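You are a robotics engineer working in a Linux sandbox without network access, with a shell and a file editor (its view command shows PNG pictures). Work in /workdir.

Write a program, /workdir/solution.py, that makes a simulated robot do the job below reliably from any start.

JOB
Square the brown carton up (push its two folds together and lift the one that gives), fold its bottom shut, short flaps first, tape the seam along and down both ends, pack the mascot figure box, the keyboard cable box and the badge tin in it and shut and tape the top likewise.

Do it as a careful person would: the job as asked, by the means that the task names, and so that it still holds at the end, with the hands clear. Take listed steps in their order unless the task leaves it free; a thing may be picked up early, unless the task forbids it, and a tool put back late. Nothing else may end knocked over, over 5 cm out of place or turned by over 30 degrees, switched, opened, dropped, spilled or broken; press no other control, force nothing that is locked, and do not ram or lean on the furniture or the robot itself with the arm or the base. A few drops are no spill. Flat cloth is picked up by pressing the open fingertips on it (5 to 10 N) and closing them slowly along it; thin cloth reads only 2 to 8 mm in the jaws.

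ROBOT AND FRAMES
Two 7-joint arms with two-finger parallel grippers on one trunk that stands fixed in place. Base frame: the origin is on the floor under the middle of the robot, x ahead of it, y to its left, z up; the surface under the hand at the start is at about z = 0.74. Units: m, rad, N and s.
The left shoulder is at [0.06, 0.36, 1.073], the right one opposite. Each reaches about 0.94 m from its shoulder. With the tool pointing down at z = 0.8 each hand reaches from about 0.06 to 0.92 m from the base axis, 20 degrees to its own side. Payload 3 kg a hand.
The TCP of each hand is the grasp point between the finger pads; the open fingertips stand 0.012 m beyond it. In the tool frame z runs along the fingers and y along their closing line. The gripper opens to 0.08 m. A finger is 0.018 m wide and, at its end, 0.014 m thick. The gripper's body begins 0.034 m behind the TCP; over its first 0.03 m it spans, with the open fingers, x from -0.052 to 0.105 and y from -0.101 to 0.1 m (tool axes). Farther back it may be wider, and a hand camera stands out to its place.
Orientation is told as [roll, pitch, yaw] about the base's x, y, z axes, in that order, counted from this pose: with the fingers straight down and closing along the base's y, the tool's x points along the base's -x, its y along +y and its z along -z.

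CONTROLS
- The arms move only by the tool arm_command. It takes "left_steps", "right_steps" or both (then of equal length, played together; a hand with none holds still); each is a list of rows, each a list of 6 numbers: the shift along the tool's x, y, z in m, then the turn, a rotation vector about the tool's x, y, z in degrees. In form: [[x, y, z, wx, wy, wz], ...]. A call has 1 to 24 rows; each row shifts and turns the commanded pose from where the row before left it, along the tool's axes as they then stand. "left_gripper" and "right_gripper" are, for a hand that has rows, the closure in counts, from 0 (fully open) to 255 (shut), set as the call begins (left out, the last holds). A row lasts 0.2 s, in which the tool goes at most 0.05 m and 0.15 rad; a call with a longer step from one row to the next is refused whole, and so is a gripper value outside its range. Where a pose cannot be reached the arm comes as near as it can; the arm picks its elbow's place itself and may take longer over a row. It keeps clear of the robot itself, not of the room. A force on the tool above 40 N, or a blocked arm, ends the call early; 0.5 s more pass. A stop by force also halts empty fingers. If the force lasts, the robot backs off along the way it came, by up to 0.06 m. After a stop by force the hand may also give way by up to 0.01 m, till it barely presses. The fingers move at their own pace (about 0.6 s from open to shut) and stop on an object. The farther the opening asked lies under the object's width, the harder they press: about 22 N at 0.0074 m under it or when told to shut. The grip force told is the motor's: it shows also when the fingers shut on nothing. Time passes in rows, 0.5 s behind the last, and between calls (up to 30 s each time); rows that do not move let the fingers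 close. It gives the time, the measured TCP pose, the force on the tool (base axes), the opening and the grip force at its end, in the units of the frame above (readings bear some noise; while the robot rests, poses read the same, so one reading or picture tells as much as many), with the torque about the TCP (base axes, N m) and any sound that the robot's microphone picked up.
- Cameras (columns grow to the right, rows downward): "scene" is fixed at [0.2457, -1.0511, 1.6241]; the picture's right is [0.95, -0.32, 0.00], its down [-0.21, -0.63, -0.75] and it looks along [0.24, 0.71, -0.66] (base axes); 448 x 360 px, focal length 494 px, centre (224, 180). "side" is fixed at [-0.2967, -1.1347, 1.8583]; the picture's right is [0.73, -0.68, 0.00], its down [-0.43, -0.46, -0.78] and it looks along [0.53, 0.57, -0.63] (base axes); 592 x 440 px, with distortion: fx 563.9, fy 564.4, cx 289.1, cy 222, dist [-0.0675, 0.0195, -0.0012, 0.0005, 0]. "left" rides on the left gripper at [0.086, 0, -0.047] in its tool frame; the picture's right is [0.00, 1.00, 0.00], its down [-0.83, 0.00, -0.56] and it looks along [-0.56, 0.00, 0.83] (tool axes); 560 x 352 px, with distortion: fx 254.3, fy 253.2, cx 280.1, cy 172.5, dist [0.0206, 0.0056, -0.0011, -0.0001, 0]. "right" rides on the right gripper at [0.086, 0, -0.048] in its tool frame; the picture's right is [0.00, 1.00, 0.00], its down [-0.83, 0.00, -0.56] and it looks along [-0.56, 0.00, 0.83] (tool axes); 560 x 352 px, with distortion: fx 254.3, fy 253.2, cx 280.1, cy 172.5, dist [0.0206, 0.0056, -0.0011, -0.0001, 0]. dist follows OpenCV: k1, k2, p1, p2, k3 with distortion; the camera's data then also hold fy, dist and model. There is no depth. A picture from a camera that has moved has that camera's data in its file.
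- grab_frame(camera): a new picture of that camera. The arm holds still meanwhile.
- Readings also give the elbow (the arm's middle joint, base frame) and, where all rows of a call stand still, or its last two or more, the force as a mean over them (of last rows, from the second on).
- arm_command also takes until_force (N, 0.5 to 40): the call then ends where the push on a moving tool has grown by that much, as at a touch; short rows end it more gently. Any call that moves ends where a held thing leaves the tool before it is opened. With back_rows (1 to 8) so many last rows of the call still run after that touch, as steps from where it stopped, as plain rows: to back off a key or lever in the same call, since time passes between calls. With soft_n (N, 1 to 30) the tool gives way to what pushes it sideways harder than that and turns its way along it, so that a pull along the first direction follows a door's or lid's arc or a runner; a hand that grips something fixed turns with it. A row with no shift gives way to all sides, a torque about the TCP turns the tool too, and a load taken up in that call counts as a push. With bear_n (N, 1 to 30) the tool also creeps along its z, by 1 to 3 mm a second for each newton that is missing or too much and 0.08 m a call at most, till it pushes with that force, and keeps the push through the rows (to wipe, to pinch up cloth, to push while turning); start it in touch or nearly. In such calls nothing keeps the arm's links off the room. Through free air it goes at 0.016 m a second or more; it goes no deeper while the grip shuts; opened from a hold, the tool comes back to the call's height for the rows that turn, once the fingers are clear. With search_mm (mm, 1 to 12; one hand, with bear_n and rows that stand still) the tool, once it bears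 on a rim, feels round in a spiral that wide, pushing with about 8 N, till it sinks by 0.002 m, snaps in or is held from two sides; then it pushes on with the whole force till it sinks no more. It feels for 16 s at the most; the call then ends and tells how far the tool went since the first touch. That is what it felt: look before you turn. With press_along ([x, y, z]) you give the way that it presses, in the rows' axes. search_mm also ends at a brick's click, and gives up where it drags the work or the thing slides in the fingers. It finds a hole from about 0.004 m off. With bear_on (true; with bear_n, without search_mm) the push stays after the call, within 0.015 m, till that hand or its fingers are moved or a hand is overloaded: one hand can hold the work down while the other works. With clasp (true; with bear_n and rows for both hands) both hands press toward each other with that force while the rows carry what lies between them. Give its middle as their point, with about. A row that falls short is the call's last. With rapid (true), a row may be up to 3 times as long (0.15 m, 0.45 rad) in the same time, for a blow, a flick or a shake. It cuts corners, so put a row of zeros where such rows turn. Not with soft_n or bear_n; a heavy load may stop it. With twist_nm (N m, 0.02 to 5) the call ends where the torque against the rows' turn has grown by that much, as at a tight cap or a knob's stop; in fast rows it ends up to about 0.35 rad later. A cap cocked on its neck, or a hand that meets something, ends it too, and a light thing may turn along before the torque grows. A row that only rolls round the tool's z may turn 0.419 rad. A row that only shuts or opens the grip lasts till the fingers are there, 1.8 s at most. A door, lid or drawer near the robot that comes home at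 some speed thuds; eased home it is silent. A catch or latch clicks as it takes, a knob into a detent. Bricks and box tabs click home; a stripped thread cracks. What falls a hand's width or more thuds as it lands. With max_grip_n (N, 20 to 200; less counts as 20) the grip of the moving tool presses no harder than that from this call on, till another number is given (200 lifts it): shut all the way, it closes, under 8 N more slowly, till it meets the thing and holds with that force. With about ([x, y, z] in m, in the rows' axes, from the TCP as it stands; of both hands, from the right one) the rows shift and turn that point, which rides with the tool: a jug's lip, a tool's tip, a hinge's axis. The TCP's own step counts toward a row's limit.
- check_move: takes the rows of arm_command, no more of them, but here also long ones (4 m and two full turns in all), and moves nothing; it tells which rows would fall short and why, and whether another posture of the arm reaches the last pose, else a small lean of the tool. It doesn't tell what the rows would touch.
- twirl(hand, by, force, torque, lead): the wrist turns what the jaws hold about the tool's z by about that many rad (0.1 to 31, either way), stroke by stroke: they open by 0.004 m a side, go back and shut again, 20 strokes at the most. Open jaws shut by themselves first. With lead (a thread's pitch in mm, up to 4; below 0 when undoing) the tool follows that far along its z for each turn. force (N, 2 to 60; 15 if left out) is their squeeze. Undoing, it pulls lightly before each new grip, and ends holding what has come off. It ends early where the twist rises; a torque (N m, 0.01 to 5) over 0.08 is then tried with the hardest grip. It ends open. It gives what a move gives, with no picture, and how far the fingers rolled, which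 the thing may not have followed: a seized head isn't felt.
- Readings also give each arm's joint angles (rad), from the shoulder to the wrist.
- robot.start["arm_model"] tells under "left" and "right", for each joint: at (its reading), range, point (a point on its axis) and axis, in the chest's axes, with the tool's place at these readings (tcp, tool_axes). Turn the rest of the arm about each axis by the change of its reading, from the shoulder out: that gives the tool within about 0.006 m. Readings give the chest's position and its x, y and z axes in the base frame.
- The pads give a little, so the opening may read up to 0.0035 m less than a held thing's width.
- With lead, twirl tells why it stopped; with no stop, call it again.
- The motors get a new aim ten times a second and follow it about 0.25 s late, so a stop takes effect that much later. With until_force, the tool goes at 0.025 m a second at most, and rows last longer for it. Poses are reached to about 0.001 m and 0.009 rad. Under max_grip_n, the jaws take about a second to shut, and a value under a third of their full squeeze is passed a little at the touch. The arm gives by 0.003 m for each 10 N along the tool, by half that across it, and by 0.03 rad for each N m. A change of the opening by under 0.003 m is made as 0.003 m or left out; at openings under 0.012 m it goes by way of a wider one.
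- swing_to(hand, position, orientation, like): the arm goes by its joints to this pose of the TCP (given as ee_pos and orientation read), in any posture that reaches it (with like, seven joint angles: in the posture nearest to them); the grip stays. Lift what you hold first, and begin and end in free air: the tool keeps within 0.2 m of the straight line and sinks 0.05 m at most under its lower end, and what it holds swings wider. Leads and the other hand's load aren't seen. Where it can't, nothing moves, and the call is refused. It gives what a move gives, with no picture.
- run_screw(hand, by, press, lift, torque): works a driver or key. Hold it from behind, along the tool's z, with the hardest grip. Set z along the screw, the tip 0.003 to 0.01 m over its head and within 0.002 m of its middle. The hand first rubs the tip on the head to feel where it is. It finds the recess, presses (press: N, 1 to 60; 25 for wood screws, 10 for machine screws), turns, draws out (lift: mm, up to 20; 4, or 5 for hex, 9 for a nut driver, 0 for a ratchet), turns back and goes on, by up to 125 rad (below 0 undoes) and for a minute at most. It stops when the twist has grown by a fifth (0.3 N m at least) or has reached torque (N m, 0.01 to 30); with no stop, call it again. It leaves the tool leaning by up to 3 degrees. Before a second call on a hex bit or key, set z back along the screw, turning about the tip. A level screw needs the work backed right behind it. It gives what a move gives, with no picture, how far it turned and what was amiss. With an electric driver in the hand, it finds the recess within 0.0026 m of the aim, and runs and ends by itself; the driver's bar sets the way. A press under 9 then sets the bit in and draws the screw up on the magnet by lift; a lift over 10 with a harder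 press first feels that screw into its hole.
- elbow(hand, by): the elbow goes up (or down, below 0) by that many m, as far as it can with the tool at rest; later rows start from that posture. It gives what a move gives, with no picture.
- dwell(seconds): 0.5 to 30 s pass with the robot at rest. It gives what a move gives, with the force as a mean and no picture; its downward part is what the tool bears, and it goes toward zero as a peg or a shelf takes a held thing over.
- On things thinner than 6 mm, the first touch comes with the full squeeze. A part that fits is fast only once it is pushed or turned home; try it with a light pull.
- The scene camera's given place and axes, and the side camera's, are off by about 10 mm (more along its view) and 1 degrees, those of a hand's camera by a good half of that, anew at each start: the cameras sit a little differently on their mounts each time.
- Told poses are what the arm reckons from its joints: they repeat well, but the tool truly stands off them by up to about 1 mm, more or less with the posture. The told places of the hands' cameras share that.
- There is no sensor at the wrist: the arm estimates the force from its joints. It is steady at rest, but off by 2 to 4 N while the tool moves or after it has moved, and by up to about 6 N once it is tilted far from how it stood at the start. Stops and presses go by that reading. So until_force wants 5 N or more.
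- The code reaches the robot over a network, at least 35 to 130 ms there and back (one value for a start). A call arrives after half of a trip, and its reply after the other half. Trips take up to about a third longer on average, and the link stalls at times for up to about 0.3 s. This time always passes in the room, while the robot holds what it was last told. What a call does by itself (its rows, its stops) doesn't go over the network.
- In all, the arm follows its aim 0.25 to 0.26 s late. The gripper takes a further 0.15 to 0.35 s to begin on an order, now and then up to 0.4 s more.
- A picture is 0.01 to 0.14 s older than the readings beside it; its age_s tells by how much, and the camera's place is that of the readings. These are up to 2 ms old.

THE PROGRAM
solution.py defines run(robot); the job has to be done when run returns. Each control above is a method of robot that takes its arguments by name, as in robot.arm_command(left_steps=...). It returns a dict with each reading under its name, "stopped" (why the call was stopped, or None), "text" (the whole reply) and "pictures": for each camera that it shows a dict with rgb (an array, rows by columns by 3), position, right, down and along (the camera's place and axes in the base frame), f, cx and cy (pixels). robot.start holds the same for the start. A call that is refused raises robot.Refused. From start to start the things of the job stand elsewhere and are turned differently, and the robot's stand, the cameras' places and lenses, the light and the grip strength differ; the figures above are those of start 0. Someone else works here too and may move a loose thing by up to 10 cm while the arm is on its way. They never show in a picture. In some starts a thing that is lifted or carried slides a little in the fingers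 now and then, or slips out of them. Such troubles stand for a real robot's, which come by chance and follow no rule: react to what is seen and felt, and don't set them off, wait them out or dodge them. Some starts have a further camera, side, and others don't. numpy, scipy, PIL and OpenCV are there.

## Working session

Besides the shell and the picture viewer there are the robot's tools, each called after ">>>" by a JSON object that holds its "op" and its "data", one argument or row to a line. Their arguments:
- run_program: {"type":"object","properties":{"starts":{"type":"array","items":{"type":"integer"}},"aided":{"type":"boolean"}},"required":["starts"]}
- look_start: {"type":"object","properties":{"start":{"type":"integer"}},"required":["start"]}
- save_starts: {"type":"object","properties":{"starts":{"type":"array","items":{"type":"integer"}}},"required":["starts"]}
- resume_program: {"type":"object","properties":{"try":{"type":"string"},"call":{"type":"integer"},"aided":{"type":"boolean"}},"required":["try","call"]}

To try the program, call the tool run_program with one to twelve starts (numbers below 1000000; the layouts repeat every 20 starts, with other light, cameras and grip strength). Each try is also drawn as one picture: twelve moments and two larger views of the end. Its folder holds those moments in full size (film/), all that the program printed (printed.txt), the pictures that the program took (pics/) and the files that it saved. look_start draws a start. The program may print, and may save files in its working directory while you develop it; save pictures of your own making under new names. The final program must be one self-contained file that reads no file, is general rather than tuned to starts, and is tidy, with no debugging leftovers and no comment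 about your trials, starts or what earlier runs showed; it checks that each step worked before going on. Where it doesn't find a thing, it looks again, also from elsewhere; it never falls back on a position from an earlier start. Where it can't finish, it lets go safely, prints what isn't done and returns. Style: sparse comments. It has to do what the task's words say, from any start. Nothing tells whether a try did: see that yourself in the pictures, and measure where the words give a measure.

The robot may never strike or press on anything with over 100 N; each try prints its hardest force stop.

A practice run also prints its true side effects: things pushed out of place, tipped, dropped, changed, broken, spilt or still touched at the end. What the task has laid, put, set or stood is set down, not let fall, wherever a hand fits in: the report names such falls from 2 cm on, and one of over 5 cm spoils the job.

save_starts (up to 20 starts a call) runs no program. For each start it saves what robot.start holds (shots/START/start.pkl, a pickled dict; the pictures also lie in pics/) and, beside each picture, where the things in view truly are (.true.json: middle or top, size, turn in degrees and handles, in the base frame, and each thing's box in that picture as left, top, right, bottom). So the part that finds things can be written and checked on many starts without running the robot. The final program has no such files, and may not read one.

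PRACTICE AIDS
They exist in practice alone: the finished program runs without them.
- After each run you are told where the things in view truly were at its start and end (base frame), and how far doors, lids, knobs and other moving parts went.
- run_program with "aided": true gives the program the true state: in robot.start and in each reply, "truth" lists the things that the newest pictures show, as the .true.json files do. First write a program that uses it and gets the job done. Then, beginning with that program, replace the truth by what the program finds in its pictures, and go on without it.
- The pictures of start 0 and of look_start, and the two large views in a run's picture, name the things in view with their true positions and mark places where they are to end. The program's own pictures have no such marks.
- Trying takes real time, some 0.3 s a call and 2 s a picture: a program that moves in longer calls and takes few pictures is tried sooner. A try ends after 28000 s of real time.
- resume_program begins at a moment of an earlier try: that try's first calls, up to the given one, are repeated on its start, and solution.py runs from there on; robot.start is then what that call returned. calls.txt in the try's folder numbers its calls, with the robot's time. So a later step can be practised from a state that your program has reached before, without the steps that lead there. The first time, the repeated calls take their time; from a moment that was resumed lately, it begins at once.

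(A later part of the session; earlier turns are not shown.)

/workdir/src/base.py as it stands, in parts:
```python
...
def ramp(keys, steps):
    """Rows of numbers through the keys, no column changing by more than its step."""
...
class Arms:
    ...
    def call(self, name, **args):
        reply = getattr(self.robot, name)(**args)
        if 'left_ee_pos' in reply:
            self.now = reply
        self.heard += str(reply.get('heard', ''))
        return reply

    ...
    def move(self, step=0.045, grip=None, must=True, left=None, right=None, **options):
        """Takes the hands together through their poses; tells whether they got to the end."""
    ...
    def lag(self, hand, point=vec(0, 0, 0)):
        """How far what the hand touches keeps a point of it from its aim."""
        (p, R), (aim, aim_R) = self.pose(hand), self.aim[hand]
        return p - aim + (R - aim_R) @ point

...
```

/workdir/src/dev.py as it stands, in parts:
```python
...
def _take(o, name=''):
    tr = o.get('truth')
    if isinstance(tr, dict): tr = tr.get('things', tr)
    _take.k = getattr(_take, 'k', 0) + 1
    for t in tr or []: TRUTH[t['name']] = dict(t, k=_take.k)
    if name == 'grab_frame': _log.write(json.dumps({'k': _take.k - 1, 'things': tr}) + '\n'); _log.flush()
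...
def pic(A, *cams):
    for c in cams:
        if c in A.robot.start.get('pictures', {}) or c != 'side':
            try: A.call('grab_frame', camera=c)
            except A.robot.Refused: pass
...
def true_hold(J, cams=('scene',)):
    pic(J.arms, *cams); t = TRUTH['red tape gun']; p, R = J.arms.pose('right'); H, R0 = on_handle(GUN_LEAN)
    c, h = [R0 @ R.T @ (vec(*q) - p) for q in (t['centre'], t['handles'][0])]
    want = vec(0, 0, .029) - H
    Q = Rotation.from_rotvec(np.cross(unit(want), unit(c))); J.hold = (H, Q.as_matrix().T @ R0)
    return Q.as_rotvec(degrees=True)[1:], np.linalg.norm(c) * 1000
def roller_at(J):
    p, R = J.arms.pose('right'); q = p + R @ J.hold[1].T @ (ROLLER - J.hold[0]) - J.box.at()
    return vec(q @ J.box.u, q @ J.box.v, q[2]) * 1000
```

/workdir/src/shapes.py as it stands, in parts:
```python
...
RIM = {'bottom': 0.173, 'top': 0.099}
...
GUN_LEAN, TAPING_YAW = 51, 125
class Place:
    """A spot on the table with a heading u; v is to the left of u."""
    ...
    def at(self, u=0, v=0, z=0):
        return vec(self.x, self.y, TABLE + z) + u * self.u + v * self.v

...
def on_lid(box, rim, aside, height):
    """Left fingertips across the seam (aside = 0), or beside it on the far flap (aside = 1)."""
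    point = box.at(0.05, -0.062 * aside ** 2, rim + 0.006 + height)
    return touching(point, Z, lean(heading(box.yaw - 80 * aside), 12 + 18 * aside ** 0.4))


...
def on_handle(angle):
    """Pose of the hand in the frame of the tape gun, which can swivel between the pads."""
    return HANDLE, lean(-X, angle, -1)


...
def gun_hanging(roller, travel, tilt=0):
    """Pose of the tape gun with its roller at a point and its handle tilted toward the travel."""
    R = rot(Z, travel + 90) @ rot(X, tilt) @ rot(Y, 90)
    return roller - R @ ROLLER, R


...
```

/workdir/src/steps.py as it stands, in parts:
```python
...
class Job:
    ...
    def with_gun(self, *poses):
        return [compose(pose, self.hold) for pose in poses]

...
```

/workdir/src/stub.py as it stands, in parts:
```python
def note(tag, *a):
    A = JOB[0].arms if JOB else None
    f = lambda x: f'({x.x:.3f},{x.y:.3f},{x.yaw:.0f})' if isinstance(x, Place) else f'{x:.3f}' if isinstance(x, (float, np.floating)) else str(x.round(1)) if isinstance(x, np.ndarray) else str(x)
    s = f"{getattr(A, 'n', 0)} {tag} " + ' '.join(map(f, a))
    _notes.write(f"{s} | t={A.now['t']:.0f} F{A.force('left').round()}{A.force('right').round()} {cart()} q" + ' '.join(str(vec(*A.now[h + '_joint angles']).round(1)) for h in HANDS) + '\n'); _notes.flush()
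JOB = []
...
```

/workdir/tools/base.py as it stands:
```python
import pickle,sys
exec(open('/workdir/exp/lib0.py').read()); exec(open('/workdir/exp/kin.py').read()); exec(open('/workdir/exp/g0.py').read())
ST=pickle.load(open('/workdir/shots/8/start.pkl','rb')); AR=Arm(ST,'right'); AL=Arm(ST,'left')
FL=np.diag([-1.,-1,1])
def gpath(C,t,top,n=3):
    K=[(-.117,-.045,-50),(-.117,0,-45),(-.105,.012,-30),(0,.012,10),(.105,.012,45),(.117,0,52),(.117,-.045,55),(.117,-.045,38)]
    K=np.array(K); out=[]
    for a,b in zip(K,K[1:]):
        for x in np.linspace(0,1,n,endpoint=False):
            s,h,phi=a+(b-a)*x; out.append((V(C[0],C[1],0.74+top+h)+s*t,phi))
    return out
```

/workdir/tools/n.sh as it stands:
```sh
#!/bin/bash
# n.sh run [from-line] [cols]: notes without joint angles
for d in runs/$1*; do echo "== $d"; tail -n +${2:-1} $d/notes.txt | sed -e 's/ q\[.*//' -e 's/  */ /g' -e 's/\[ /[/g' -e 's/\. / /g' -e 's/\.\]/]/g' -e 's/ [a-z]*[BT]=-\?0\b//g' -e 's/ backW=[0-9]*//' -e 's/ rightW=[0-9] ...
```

View /workdir/v/a.png

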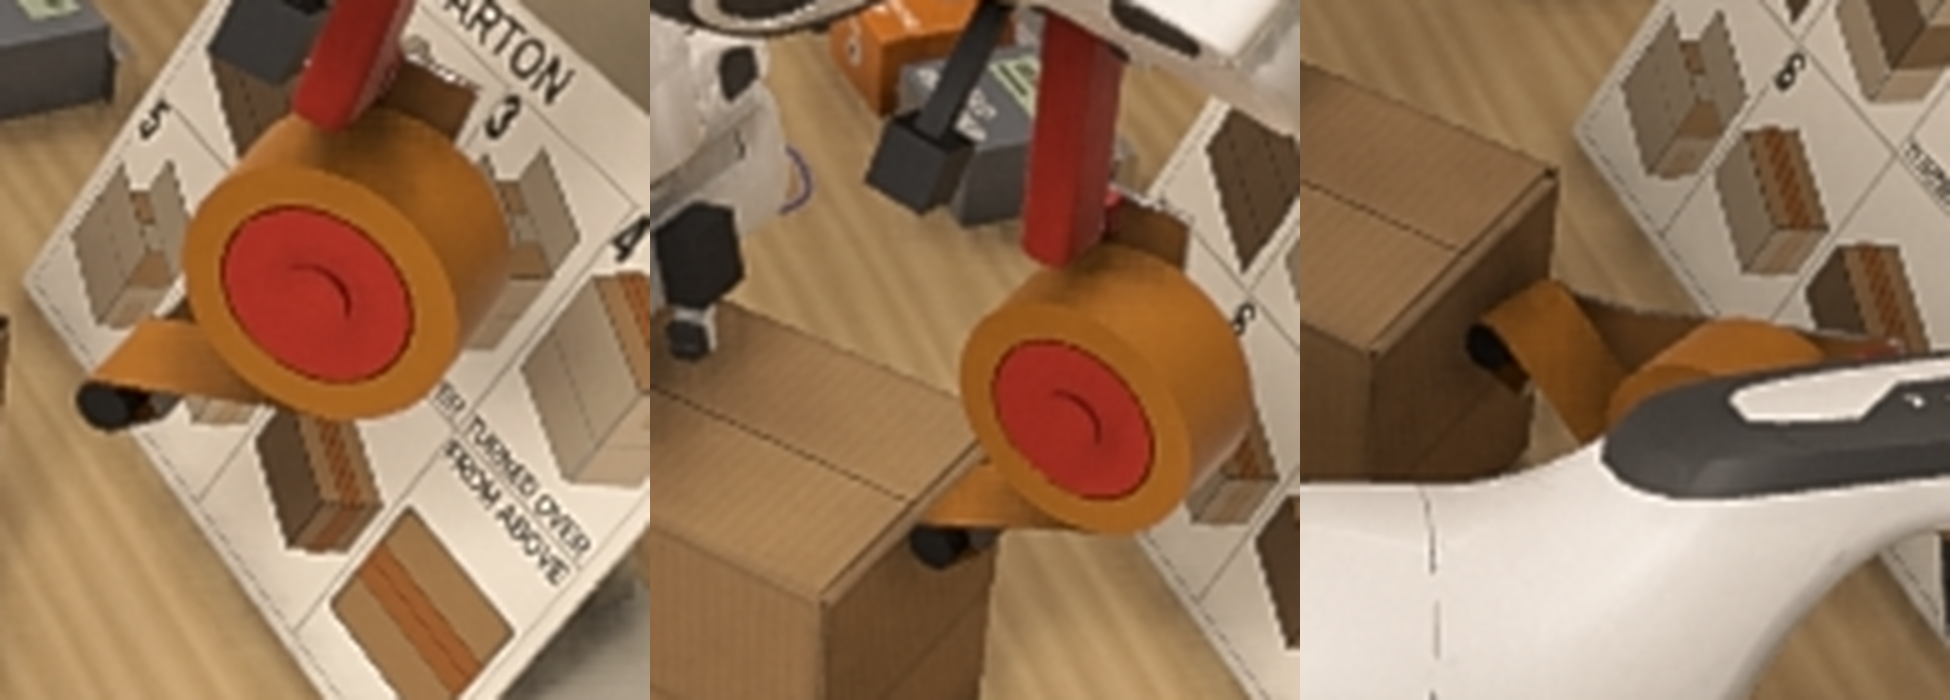

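```bash
cd /workdir && cat > exp/h2.py <<'E'
def run(robot):
    J = Job(robot); JOB.append(J); A = J.arms; _take(robot.start); A.n = 108
    box = J.box = Place(.549, -.213, 125); rim = RIM['bottom']; J.hold = on_handle(GUN_LEAN)
    A.aim['left'] = on_lid(box, rim, 0, -.008)
    def roll(step, *keys, fix=False):
        ok = A.move(step, right=J.with_gun(*[gun_hanging(box.at(s, 0, rim + 0.006 + h), box.yaw, tilt) for s, h, tilt in ramp(keys, (0.05, 0.05, 5))[1:]]), must=False)
        A.call('dwell', seconds=.5); h = J.hold; e = true_hold(J); r = roller_at(J)
        if not fix: J.hold = h
        note(str(np.round(keys[-1], 4)), ok, *e, r, A.lag('right') * 1000, A.heard)
    roll(0.03, (-0.2, 0.06, -10), (-0.1, 0.03, -10), fix=True)
    k = (-.1, .03, -10)
    for i in range(9):
        n = (-.1 + .008 * i, .0145 - .0007 * i, -10); roll(.004, k, n); k = n
    roll(.01, k, (k[0], .08, -10)); pic(A, 'scene')
E
./mk.sh src/base.py src/shapes.py src/dev.py src/stub.py src/steps.py exp/h2.py
```

```text
(no output)
```

>>> {"op": "resume_program", "data": {
  "try": "064_start0",
  "call": 108,
  "aided": true
}}

```text
start 0: the program ran to its end; ended at 222 s after 34 calls; force stops 0; side effects: prize carton back bottom is still touched; prize carton front bottom is still touched; prize tape gun is still touched; picture: runs/067_start0/film.png
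truly, at the start (base frame, m): brown carton middle [0.515, -0.175, 0.742], turned -90.0 degrees; mascot figure box middle [0.445, 0.007, 0.767], turned 174.0 degrees; brown carton inside top [0.47, -0.175, 0.818], turned -90.0 degrees; keyboard cable box middle [0.461, 0.1, 0.762], turned 170.0 degrees; badge tin middle [0.477, 0.194, 0.761], turned 170.0 degrees; prize board middle [0.461, 0.1, 0.743], turned 170.0 degrees; brown carton back top flap middle [0.604, -0.325, 0.751], turned to 0.0 degrees (shut 90.0, open 0.0); brown carton back wall middle [0.515, -0.325, 0.751], turned to 178.0 degrees (shut 90.0, open 0.0); brown carton right wall middle [0.515, -0.355, 0.744], turned to 2.0 degrees (shut 90.0, open 0.0); brown carton front top flap middle [0.604, -0.175, 0.742], turned to 0.0 degrees (shut 90.0, open 0.0); brown carton left top flap middle [0.6, -0.145, 0.748], turned to 0.0 degrees (shut 90.0, open 0.0); purple lead middle [0.655, 0.295, 0.743]; brown carton left wall middle [0.515, -0.145, 0.748], turned to 2.0 degrees (shut 90.0, open 0.0); brown carton back bottom flap middle [0.426, -0.325, 0.751], turned to 0.0 degrees (shut 90.0, open 0.0); brown carton right bottom flap middle [0.43, -0.355, 0.744], turned to -0.0 degrees (shut 90.0, open 0.0); red tape gun middle [0.535, -0.525, 0.769], turned 10.0 degrees
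truly, at the end (base frame, m): brown carton middle [0.486, -0.257, 0.866], turned -55.0 degrees; mascot figure box middle [0.445, 0.007, 0.767], turned 174.0 degrees; brown carton inside top [0.549, -0.213, 0.911], turned -55.0 degrees; keyboard cable box middle [0.461, 0.1, 0.762], turned 170.0 degrees; badge tin middle [0.477, 0.194, 0.761], turned 170.0 degrees; brown carton left bottom flap middle [0.51, -0.157, 0.913], turned to 90.0 degrees (shut 90.0, open 0.0); brown carton back bottom flap middle [0.581, -0.191, 0.917], turned to 90.3 degrees (shut 90.0, open 0.0); brown carton front bottom flap middle [0.517, -0.235, 0.917], turned to 90.3 degrees (shut 90.0, open 0.0); brown carton left wall middle [0.488, -0.125, 0.866], turned to 89.9 degrees (shut 90.0, open 0.0); brown carton back wall middle [0.612, -0.169, 0.866], turned to 90.1 degrees (shut 90.0, open 0.0); brown carton right bottom flap middle [0.588, -0.269, 0.913], turned to 90.0 degrees (shut 90.0, open 0.0); red tape gun middle [0.611, -0.302, 1.126], turned 126.0 degrees; brown carton right wall middle [0.61, -0.3, 0.866], turned to 89.9 degrees (shut 90.0, open 0.0); brown carton left top flap middle [0.488, -0.125, 0.781], turned to 0.0 degrees (shut 90.0, open 0.0); brown carton front top flap middle [0.487, -0.256, 0.778], turned to 1.1 degrees (shut 90.0, open 0.0); brown carton right top flap middle [0.61, -0.3, 0.782], turned to 0.0 degrees (shut 90.0, open 0.0)
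truly, parts that move: brown carton back top flap turns from 90 (shut) to 0 (open) degrees: 0 at the start, 0 to 0 on the way, 0 at the end; brown carton back wall turns from 90 (shut) to 0 (open) degrees: 178 at the start, 90.1 to 178 on the way, 90.1 at the end; brown carton right wall turns from 90 (shut) to 0 (open) degrees: 2 at the start, 2 to 89.9 on the way, 89.9 at the end; brown carton front top flap turns from 90 (shut) to 0 (open) degrees: 0 at the start, 0 to 1.3 on the way, 1.1 at the end; brown carton left top flap turns from 90 (shut) to 0 (open) degrees: 0 at the start, 0 to 0 on the way, 0 at the end; brown carton left wall turns from 90 (shut) to 0 (open) degrees: 2 at the start, 2 to 89.9 on the way, 89.9 at the end; brown carton back bottom flap turns from 90 (shut) to 0 (open) degrees: 0 at the start, 0 to 90.3 on the way, 90.3 at the end; brown carton right bottom flap turns from 90 (shut) to 0 (open) degrees: -0 at the start, -0 to 90 on the way, 90 at the end
```

```bash
cd /workdir && tools/n.sh 067 1 150; cat > tools/crop.py <<'E'
import sys,glob
from PIL import Image
# crop.py run filter n x0 y0 x1 y1 scale cols
run=sorted(glob.glob('runs/'+sys.argv[1]+'*'))[-1]; fs=sorted(glob.glob(run+'/pics/*'+sys.argv[2]+'*.png'))[-int(sys.argv[3]):]
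b=tuple(map(int,sys.argv[4:8])); s=float(sys.argv[8]); c=int(sys.argv[9]); w,h=int((b[2]-b[0])*s),int((b[3]-b[1])*s)
m=Image.new('RGB',(w*c,h*((len(fs)+c-1)//c))); [m.paste(Image.open(f).crop(b).resize((w,h),Image.LANCZOS),(w*(i%c),h*(i//c))) for i,f in enumerate(fs)]; m.save('v/a.png')
E
python3 tools/crop.py 067 scene 10 200 80 330 210 2.5 5
```

```text
== runs/067_start0
111 [-0.1 0.03 -10 ] True [1.3 1 ] 128.958 [-105 -5.1 206.8] [0.7 0.1 -0.8] | t=196 F[-1 1 14][-2 0 -4] C[0.486, -0.257, 0.866] -55.0 90 backB=90 fron
114 [-0.1 0.015 -10 ] True [1.5 0.7] 128.276 [-100.1 0.6 193.5] [0.1 -0.6 -0.1] | t=199 F[-0 1 14][-2 0 -2] C[0.486, -0.257, 0.866] -55.0 90 backB=90 
117 [-0.092 0.014 -10 ] True [1.4 0.7] 128.681 [-91.5 0.8 191.9] [-0.1 -0 -1 ] | t=201 F[-0 1 14][-1 1 -3] C[0.486, -0.257, 0.866] -55.0 90 backB=90 f
120 [-0.084 0.013 -10 ] True [1.3 1 ] 128.456 [-84.9 0.9 191.4] [0.3 0 -0.5] | t=204 F[-0 1 14][-1 0 -5] C[0.486, -0.257, 0.866] -55.0 90 backB=90 fro
123 [-0.076 0.012 -10 ] True [1.4 1.1] 128.837 [-78.1 0.4 190.6] [0.5 -0.4 -0.4] | t=206 F[-0 1 14][-2 -1 -4] C[0.486, -0.257, 0.866] -55.0 90 backB=9
126 [-0.068 0.012 -10 ] True [1.2 0.9] 128.289 [-67.8 1.6 190.6] [-0.2 -0.8 -0.3] | t=209 F[-0 1 14][-0 1 -0] C[0.486, -0.257, 0.866] -55.0 90 backB=9
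129 [-0.06 0.011 -10 ] True [1.3 1 ] 128.701 [-58.9 1.2 190.2] [-0.7 -0.8 -0.2] rip | t=211 F[-0 0 14][-0 -1 1] C[0.486, -0.257, 0.866] -55.0 90 backB
132 [-0.052 0.01 -10 ] True [1.3 0.9] 128.630 [-49.8 1.5 190.4] [-0.7 -0.7 0.4] riprip | t=214 F[-0 0 14][-1 -1 4] C[0.486, -0.257, 0.866] -55.0 90 ba
135 [-0.044 0.01 -10 ] True [1.6 0.6] 128.377 [-39.5 0.5 190.7] [-1 -0.1 0.8] riprip | t=216 F[-0 0 14][-1 -1 4] C[0.486, -0.257, 0.866] -55.0 90 back
138 [-0.036 0.009 -10 ] True [1.5 0.9] 128.748 [-32.7 0.2 189.8] [-0.8 -0.5 0.9] ripriprip | t=218 F[-0 0 14][-0 0 5] C[0.486, -0.257, 0.866] -55.0 90
141 [-0.036 0.08 -10 ] True [1.5 1 ] 128.748 [-36.1 0.4 256.7] [-0.6 0.4 -2.1] ripriprip | t=222 F[-0 1 14][-1 0 -4] C[0.486, -0.257, 0.866] -55.0 90 
```

View /workdir/v/a.png

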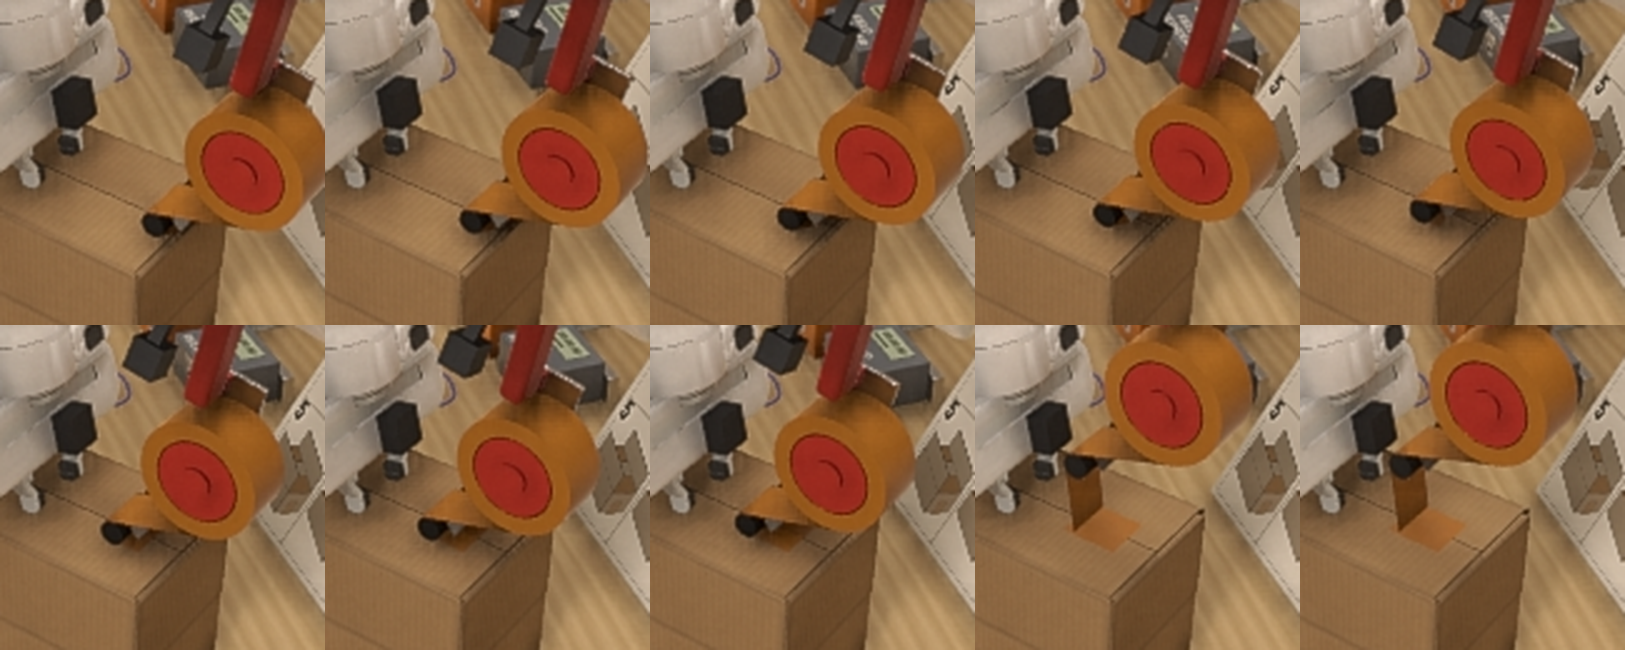

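```bash
cd /workdir; ls runs/064_start0/pics | grep right; ls runs/01[01]*/pics | tr '\n' ' ' | cut -c1-600; python3 - <<'E'
from PIL import Image
import glob
fs=[sorted(glob.glob('runs/064_start0/pics/*right.png'))[0],'runs/031_start8/pics/143_left.png','runs/033_start8/pics/143_side.png','runs/033_start8/pics/145_left.png']
m=Image.new('RGB',(1680,1060))
for i,f in enumerate(fs):
    im=Image.open(f); m.paste(im.resize((840,int(840*im.height/im.width)),Image.LANCZOS),(840*(i%2),530*(i//2)))
m.save('v/a.png')
E
cat exp/e21.py | head -40
```

```text
121_right.json
121_right.png
runs/010_start8/pics: 015_side.json 015_side.png 025_side.json 025_side.png  runs/011_start8/pics: 000_left.json 000_left.png 000_right.json 000_right.png 000_scene.json 000_scene.png 000_side.json 000_side.png 009_side.json 009_side.png 013_side.json 013_side.png 014_scene.json 014_scene.png 016_left.json 016_left.png 
def run(robot):
    b = Bot(robot)
    C=V(0.4165,-0.1495,0.919); psi=250; e=hdir(psi); n=np.cross(Z,e)
    at=lambda s,h,y=0:C+s*e+h*Z+y*n
    G=Gun(b,at(-.135,-.05),psi,-20); b.cmd['right']=G.pose(G.st)
    b.go(left=(b.cmd['left'][0]-.006*Z,None),step=.003)
    def rep(t):
        p,R=b.pose('right'); r=p+R@V(-0.1865,-0.033,0); print(t,((r-C)@e*1000).round(1),((r-C)[2]*1000).round(1),'Fe',(b.force('right')@e).round(1),b.force('right')[2],b.force('left'),b.last['text'].split('\n')[-1][:30]*('heard' in b.last['text']))
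    G.to([*at(-.13,-.08),None,-20]); rep('free')
    G.to([*at(-.114,-.08),None,None],step=.003); rep('wall')
    G.to([*at(-.114,-.06),None,None],step=.006); rep('a')
    G.to([*at(-.114,-.06),None,-35],[*at(-.114,-.035),None,None],step=.006); rep('b')
    G.to([*at(-.114,-.035),None,-48],[*at(-.114,-.002),None,None],step=.006); rep('c'); cart(b)
    G.to(*[[*at(-.1085-.006*np.cos(x),-.002+.009*np.sin(x)),None,-48+15*x] for x in (.4,.8,1.2,1.57)],[*at(-.07,.007),None,-10],step=.006); rep('top')
    p=b.cmd['left'][0]
    b.go(left=[(p+.02*Z,None),(p+.03*Z-.13*n-.03*e,None)])
    b.go(left=cam_pose(at(-.24,.03,-.15),at(-.11,-.04),e-n)); b.pic('left')
```

View /workdir/v/a.png

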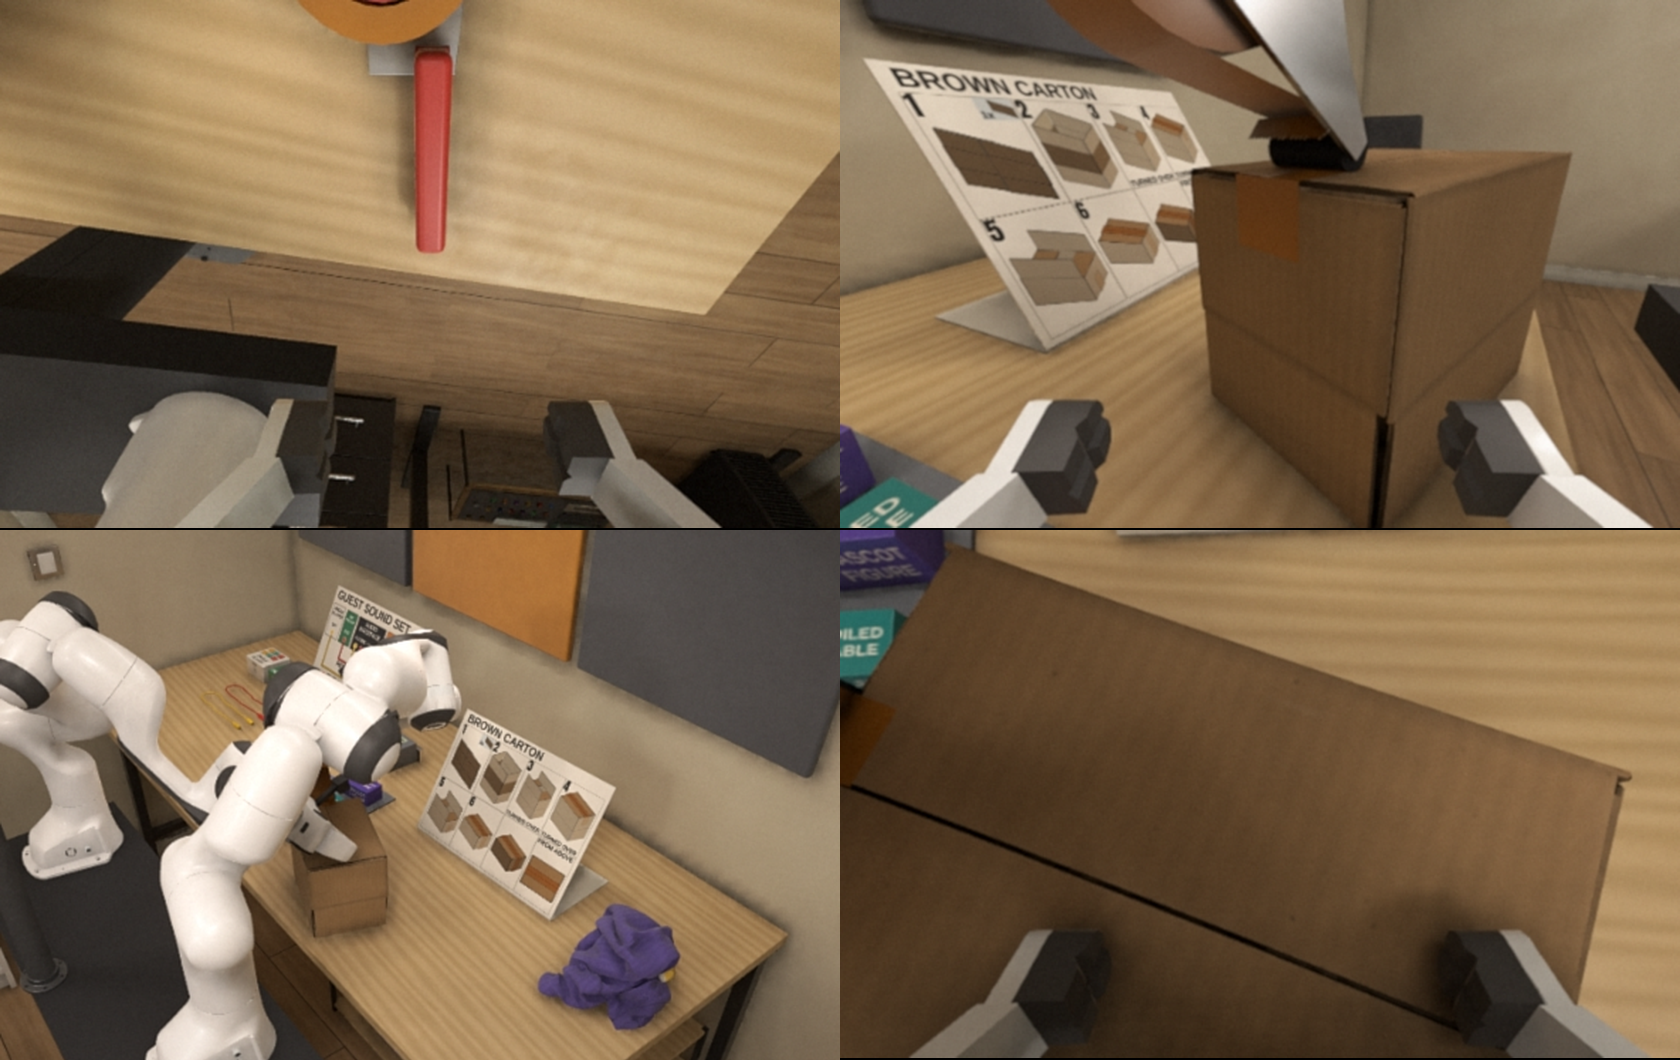

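```bash
cd /workdir && python3 - <<'E'
import json
for r in ('066','067'):
  for l in list(open(f'runs/{r}_start0/truth.jsonl'))[:7]:
    d=json.loads(l)
    for t in d['things']:
        if 'gun' in t['name']: print({k:v for k,v in t.items() if k not in('name','box','kind')})
E
python3 - <<'E'
from PIL import Image
import glob
fs=sorted(glob.glob('runs/066_start0/pics/*scene.png'))[:6]
m=Image.new('RGB',(1800,1100))
for i,f in enumerate(fs): m.paste(Image.open(f).crop((220,110,400,275)).resize((600,550),Image.LANCZOS),(600*(i%3),550*(i//3)))
m.save('v/a.png')
E
```

```text
{'centre': [0.717, -0.449, 0.899], 'size': [0.307, 0.125, 0.058], 'yaw': 124.0, 'tilt': 91, 'foot_top_z': [0.757, 1.041], 'handles': [[0.753, -0.503, 0.969]]}
{'centre': [0.707, -0.442, 0.881], 'size': [0.307, 0.125, 0.058], 'yaw': 125.0, 'tilt': 89, 'foot_top_z': [0.755, 1.007], 'handles': [[0.751, -0.503, 0.94]]}
{'centre': [0.702, -0.433, 0.874], 'size': [0.307, 0.125, 0.058], 'yaw': 125.0, 'tilt': 89, 'foot_top_z': [0.741, 1.007], 'handles': [[0.743, -0.49, 0.937]]}
{'centre': [0.702, -0.433, 0.896], 'size': [0.307, 0.125, 0.058], 'yaw': 125.0, 'tilt': 88, 'foot_top_z': [0.763, 1.028], 'handles': [[0.743, -0.492, 0.958]]}
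{'centre': [0.703, -0.433, 0.924], 'size': [0.307, 0.125, 0.058], 'yaw': 124.0, 'tilt': 86, 'foot_top_z': [0.79, 1.058], 'handles': [[0.743, -0.491, 0.987]]}
{'centre': [0.677, -0.391, 1.075], 'size': [0.307, 0.125, 0.058], 'yaw': 122.0, 'tilt': 90, 'foot_top_z': [0.91, 1.24], 'handles': [[0.692, -0.414, 1.166]]}
{'centre': [0.711, -0.447, 0.899], 'size': [0.307, 0.125, 0.058], 'yaw': 126.0, 'tilt': 88, 'foot_top_z': [0.758, 1.039], 'handles': [[0.75, -0.5, 0.967]]}
{'centre': [0.652, -0.355, 1.077], 'size': [0.307, 0.125, 0.058], 'yaw': 120.0, 'tilt': 91, 'foot_top_z': [0.915, 1.24], 'handles': [[0.65, -0.355, 1.172]]}
{'centre': [0.648, -0.355, 1.063], 'size': [0.307, 0.125, 0.058], 'yaw': 126.0, 'tilt': 90, 'foot_top_z': [0.9, 1.225], 'handles': [[0.649, -0.356, 1.158]]}
{'centre': [0.643, -0.348, 1.061], 'size': [0.307, 0.125, 0.058], 'yaw': 126.0, 'tilt': 90, 'foot_top_z': [0.899, 1.224], 'handles': [[0.644, -0.349, 1.156]]}
{'centre': [0.639, -0.342, 1.061], 'size': [0.307, 0.125, 0.058], 'yaw': 126.0, 'tilt': 90, 'foot_top_z': [0.898, 1.223], 'handles': [[0.64, -0.342, 1.156]]}
{'centre': [0.635, -0.336, 1.06], 'size': [0.307, 0.125, 0.058], 'yaw': 126.0, 'tilt': 90, 'foot_top_z': [0.898, 1.223], 'handles': [[0.635, -0.336, 1.155]]}
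{'centre': [0.629, -0.329, 1.06], 'size': [0.307, 0.125, 0.058], 'yaw': 126.0, 'tilt': 90, 'foot_top_z': [0.897, 1.222], 'handles': [[0.63, -0.329, 1.155]]}
{'centre': [0.624, -0.322, 1.059], 'size': [0.307, 0.125, 0.058], 'yaw': 126.0, 'tilt': 90, 'foot_top_z': [0.896, 1.222], 'handles': [[0.625, -0.323, 1.154]]}
```

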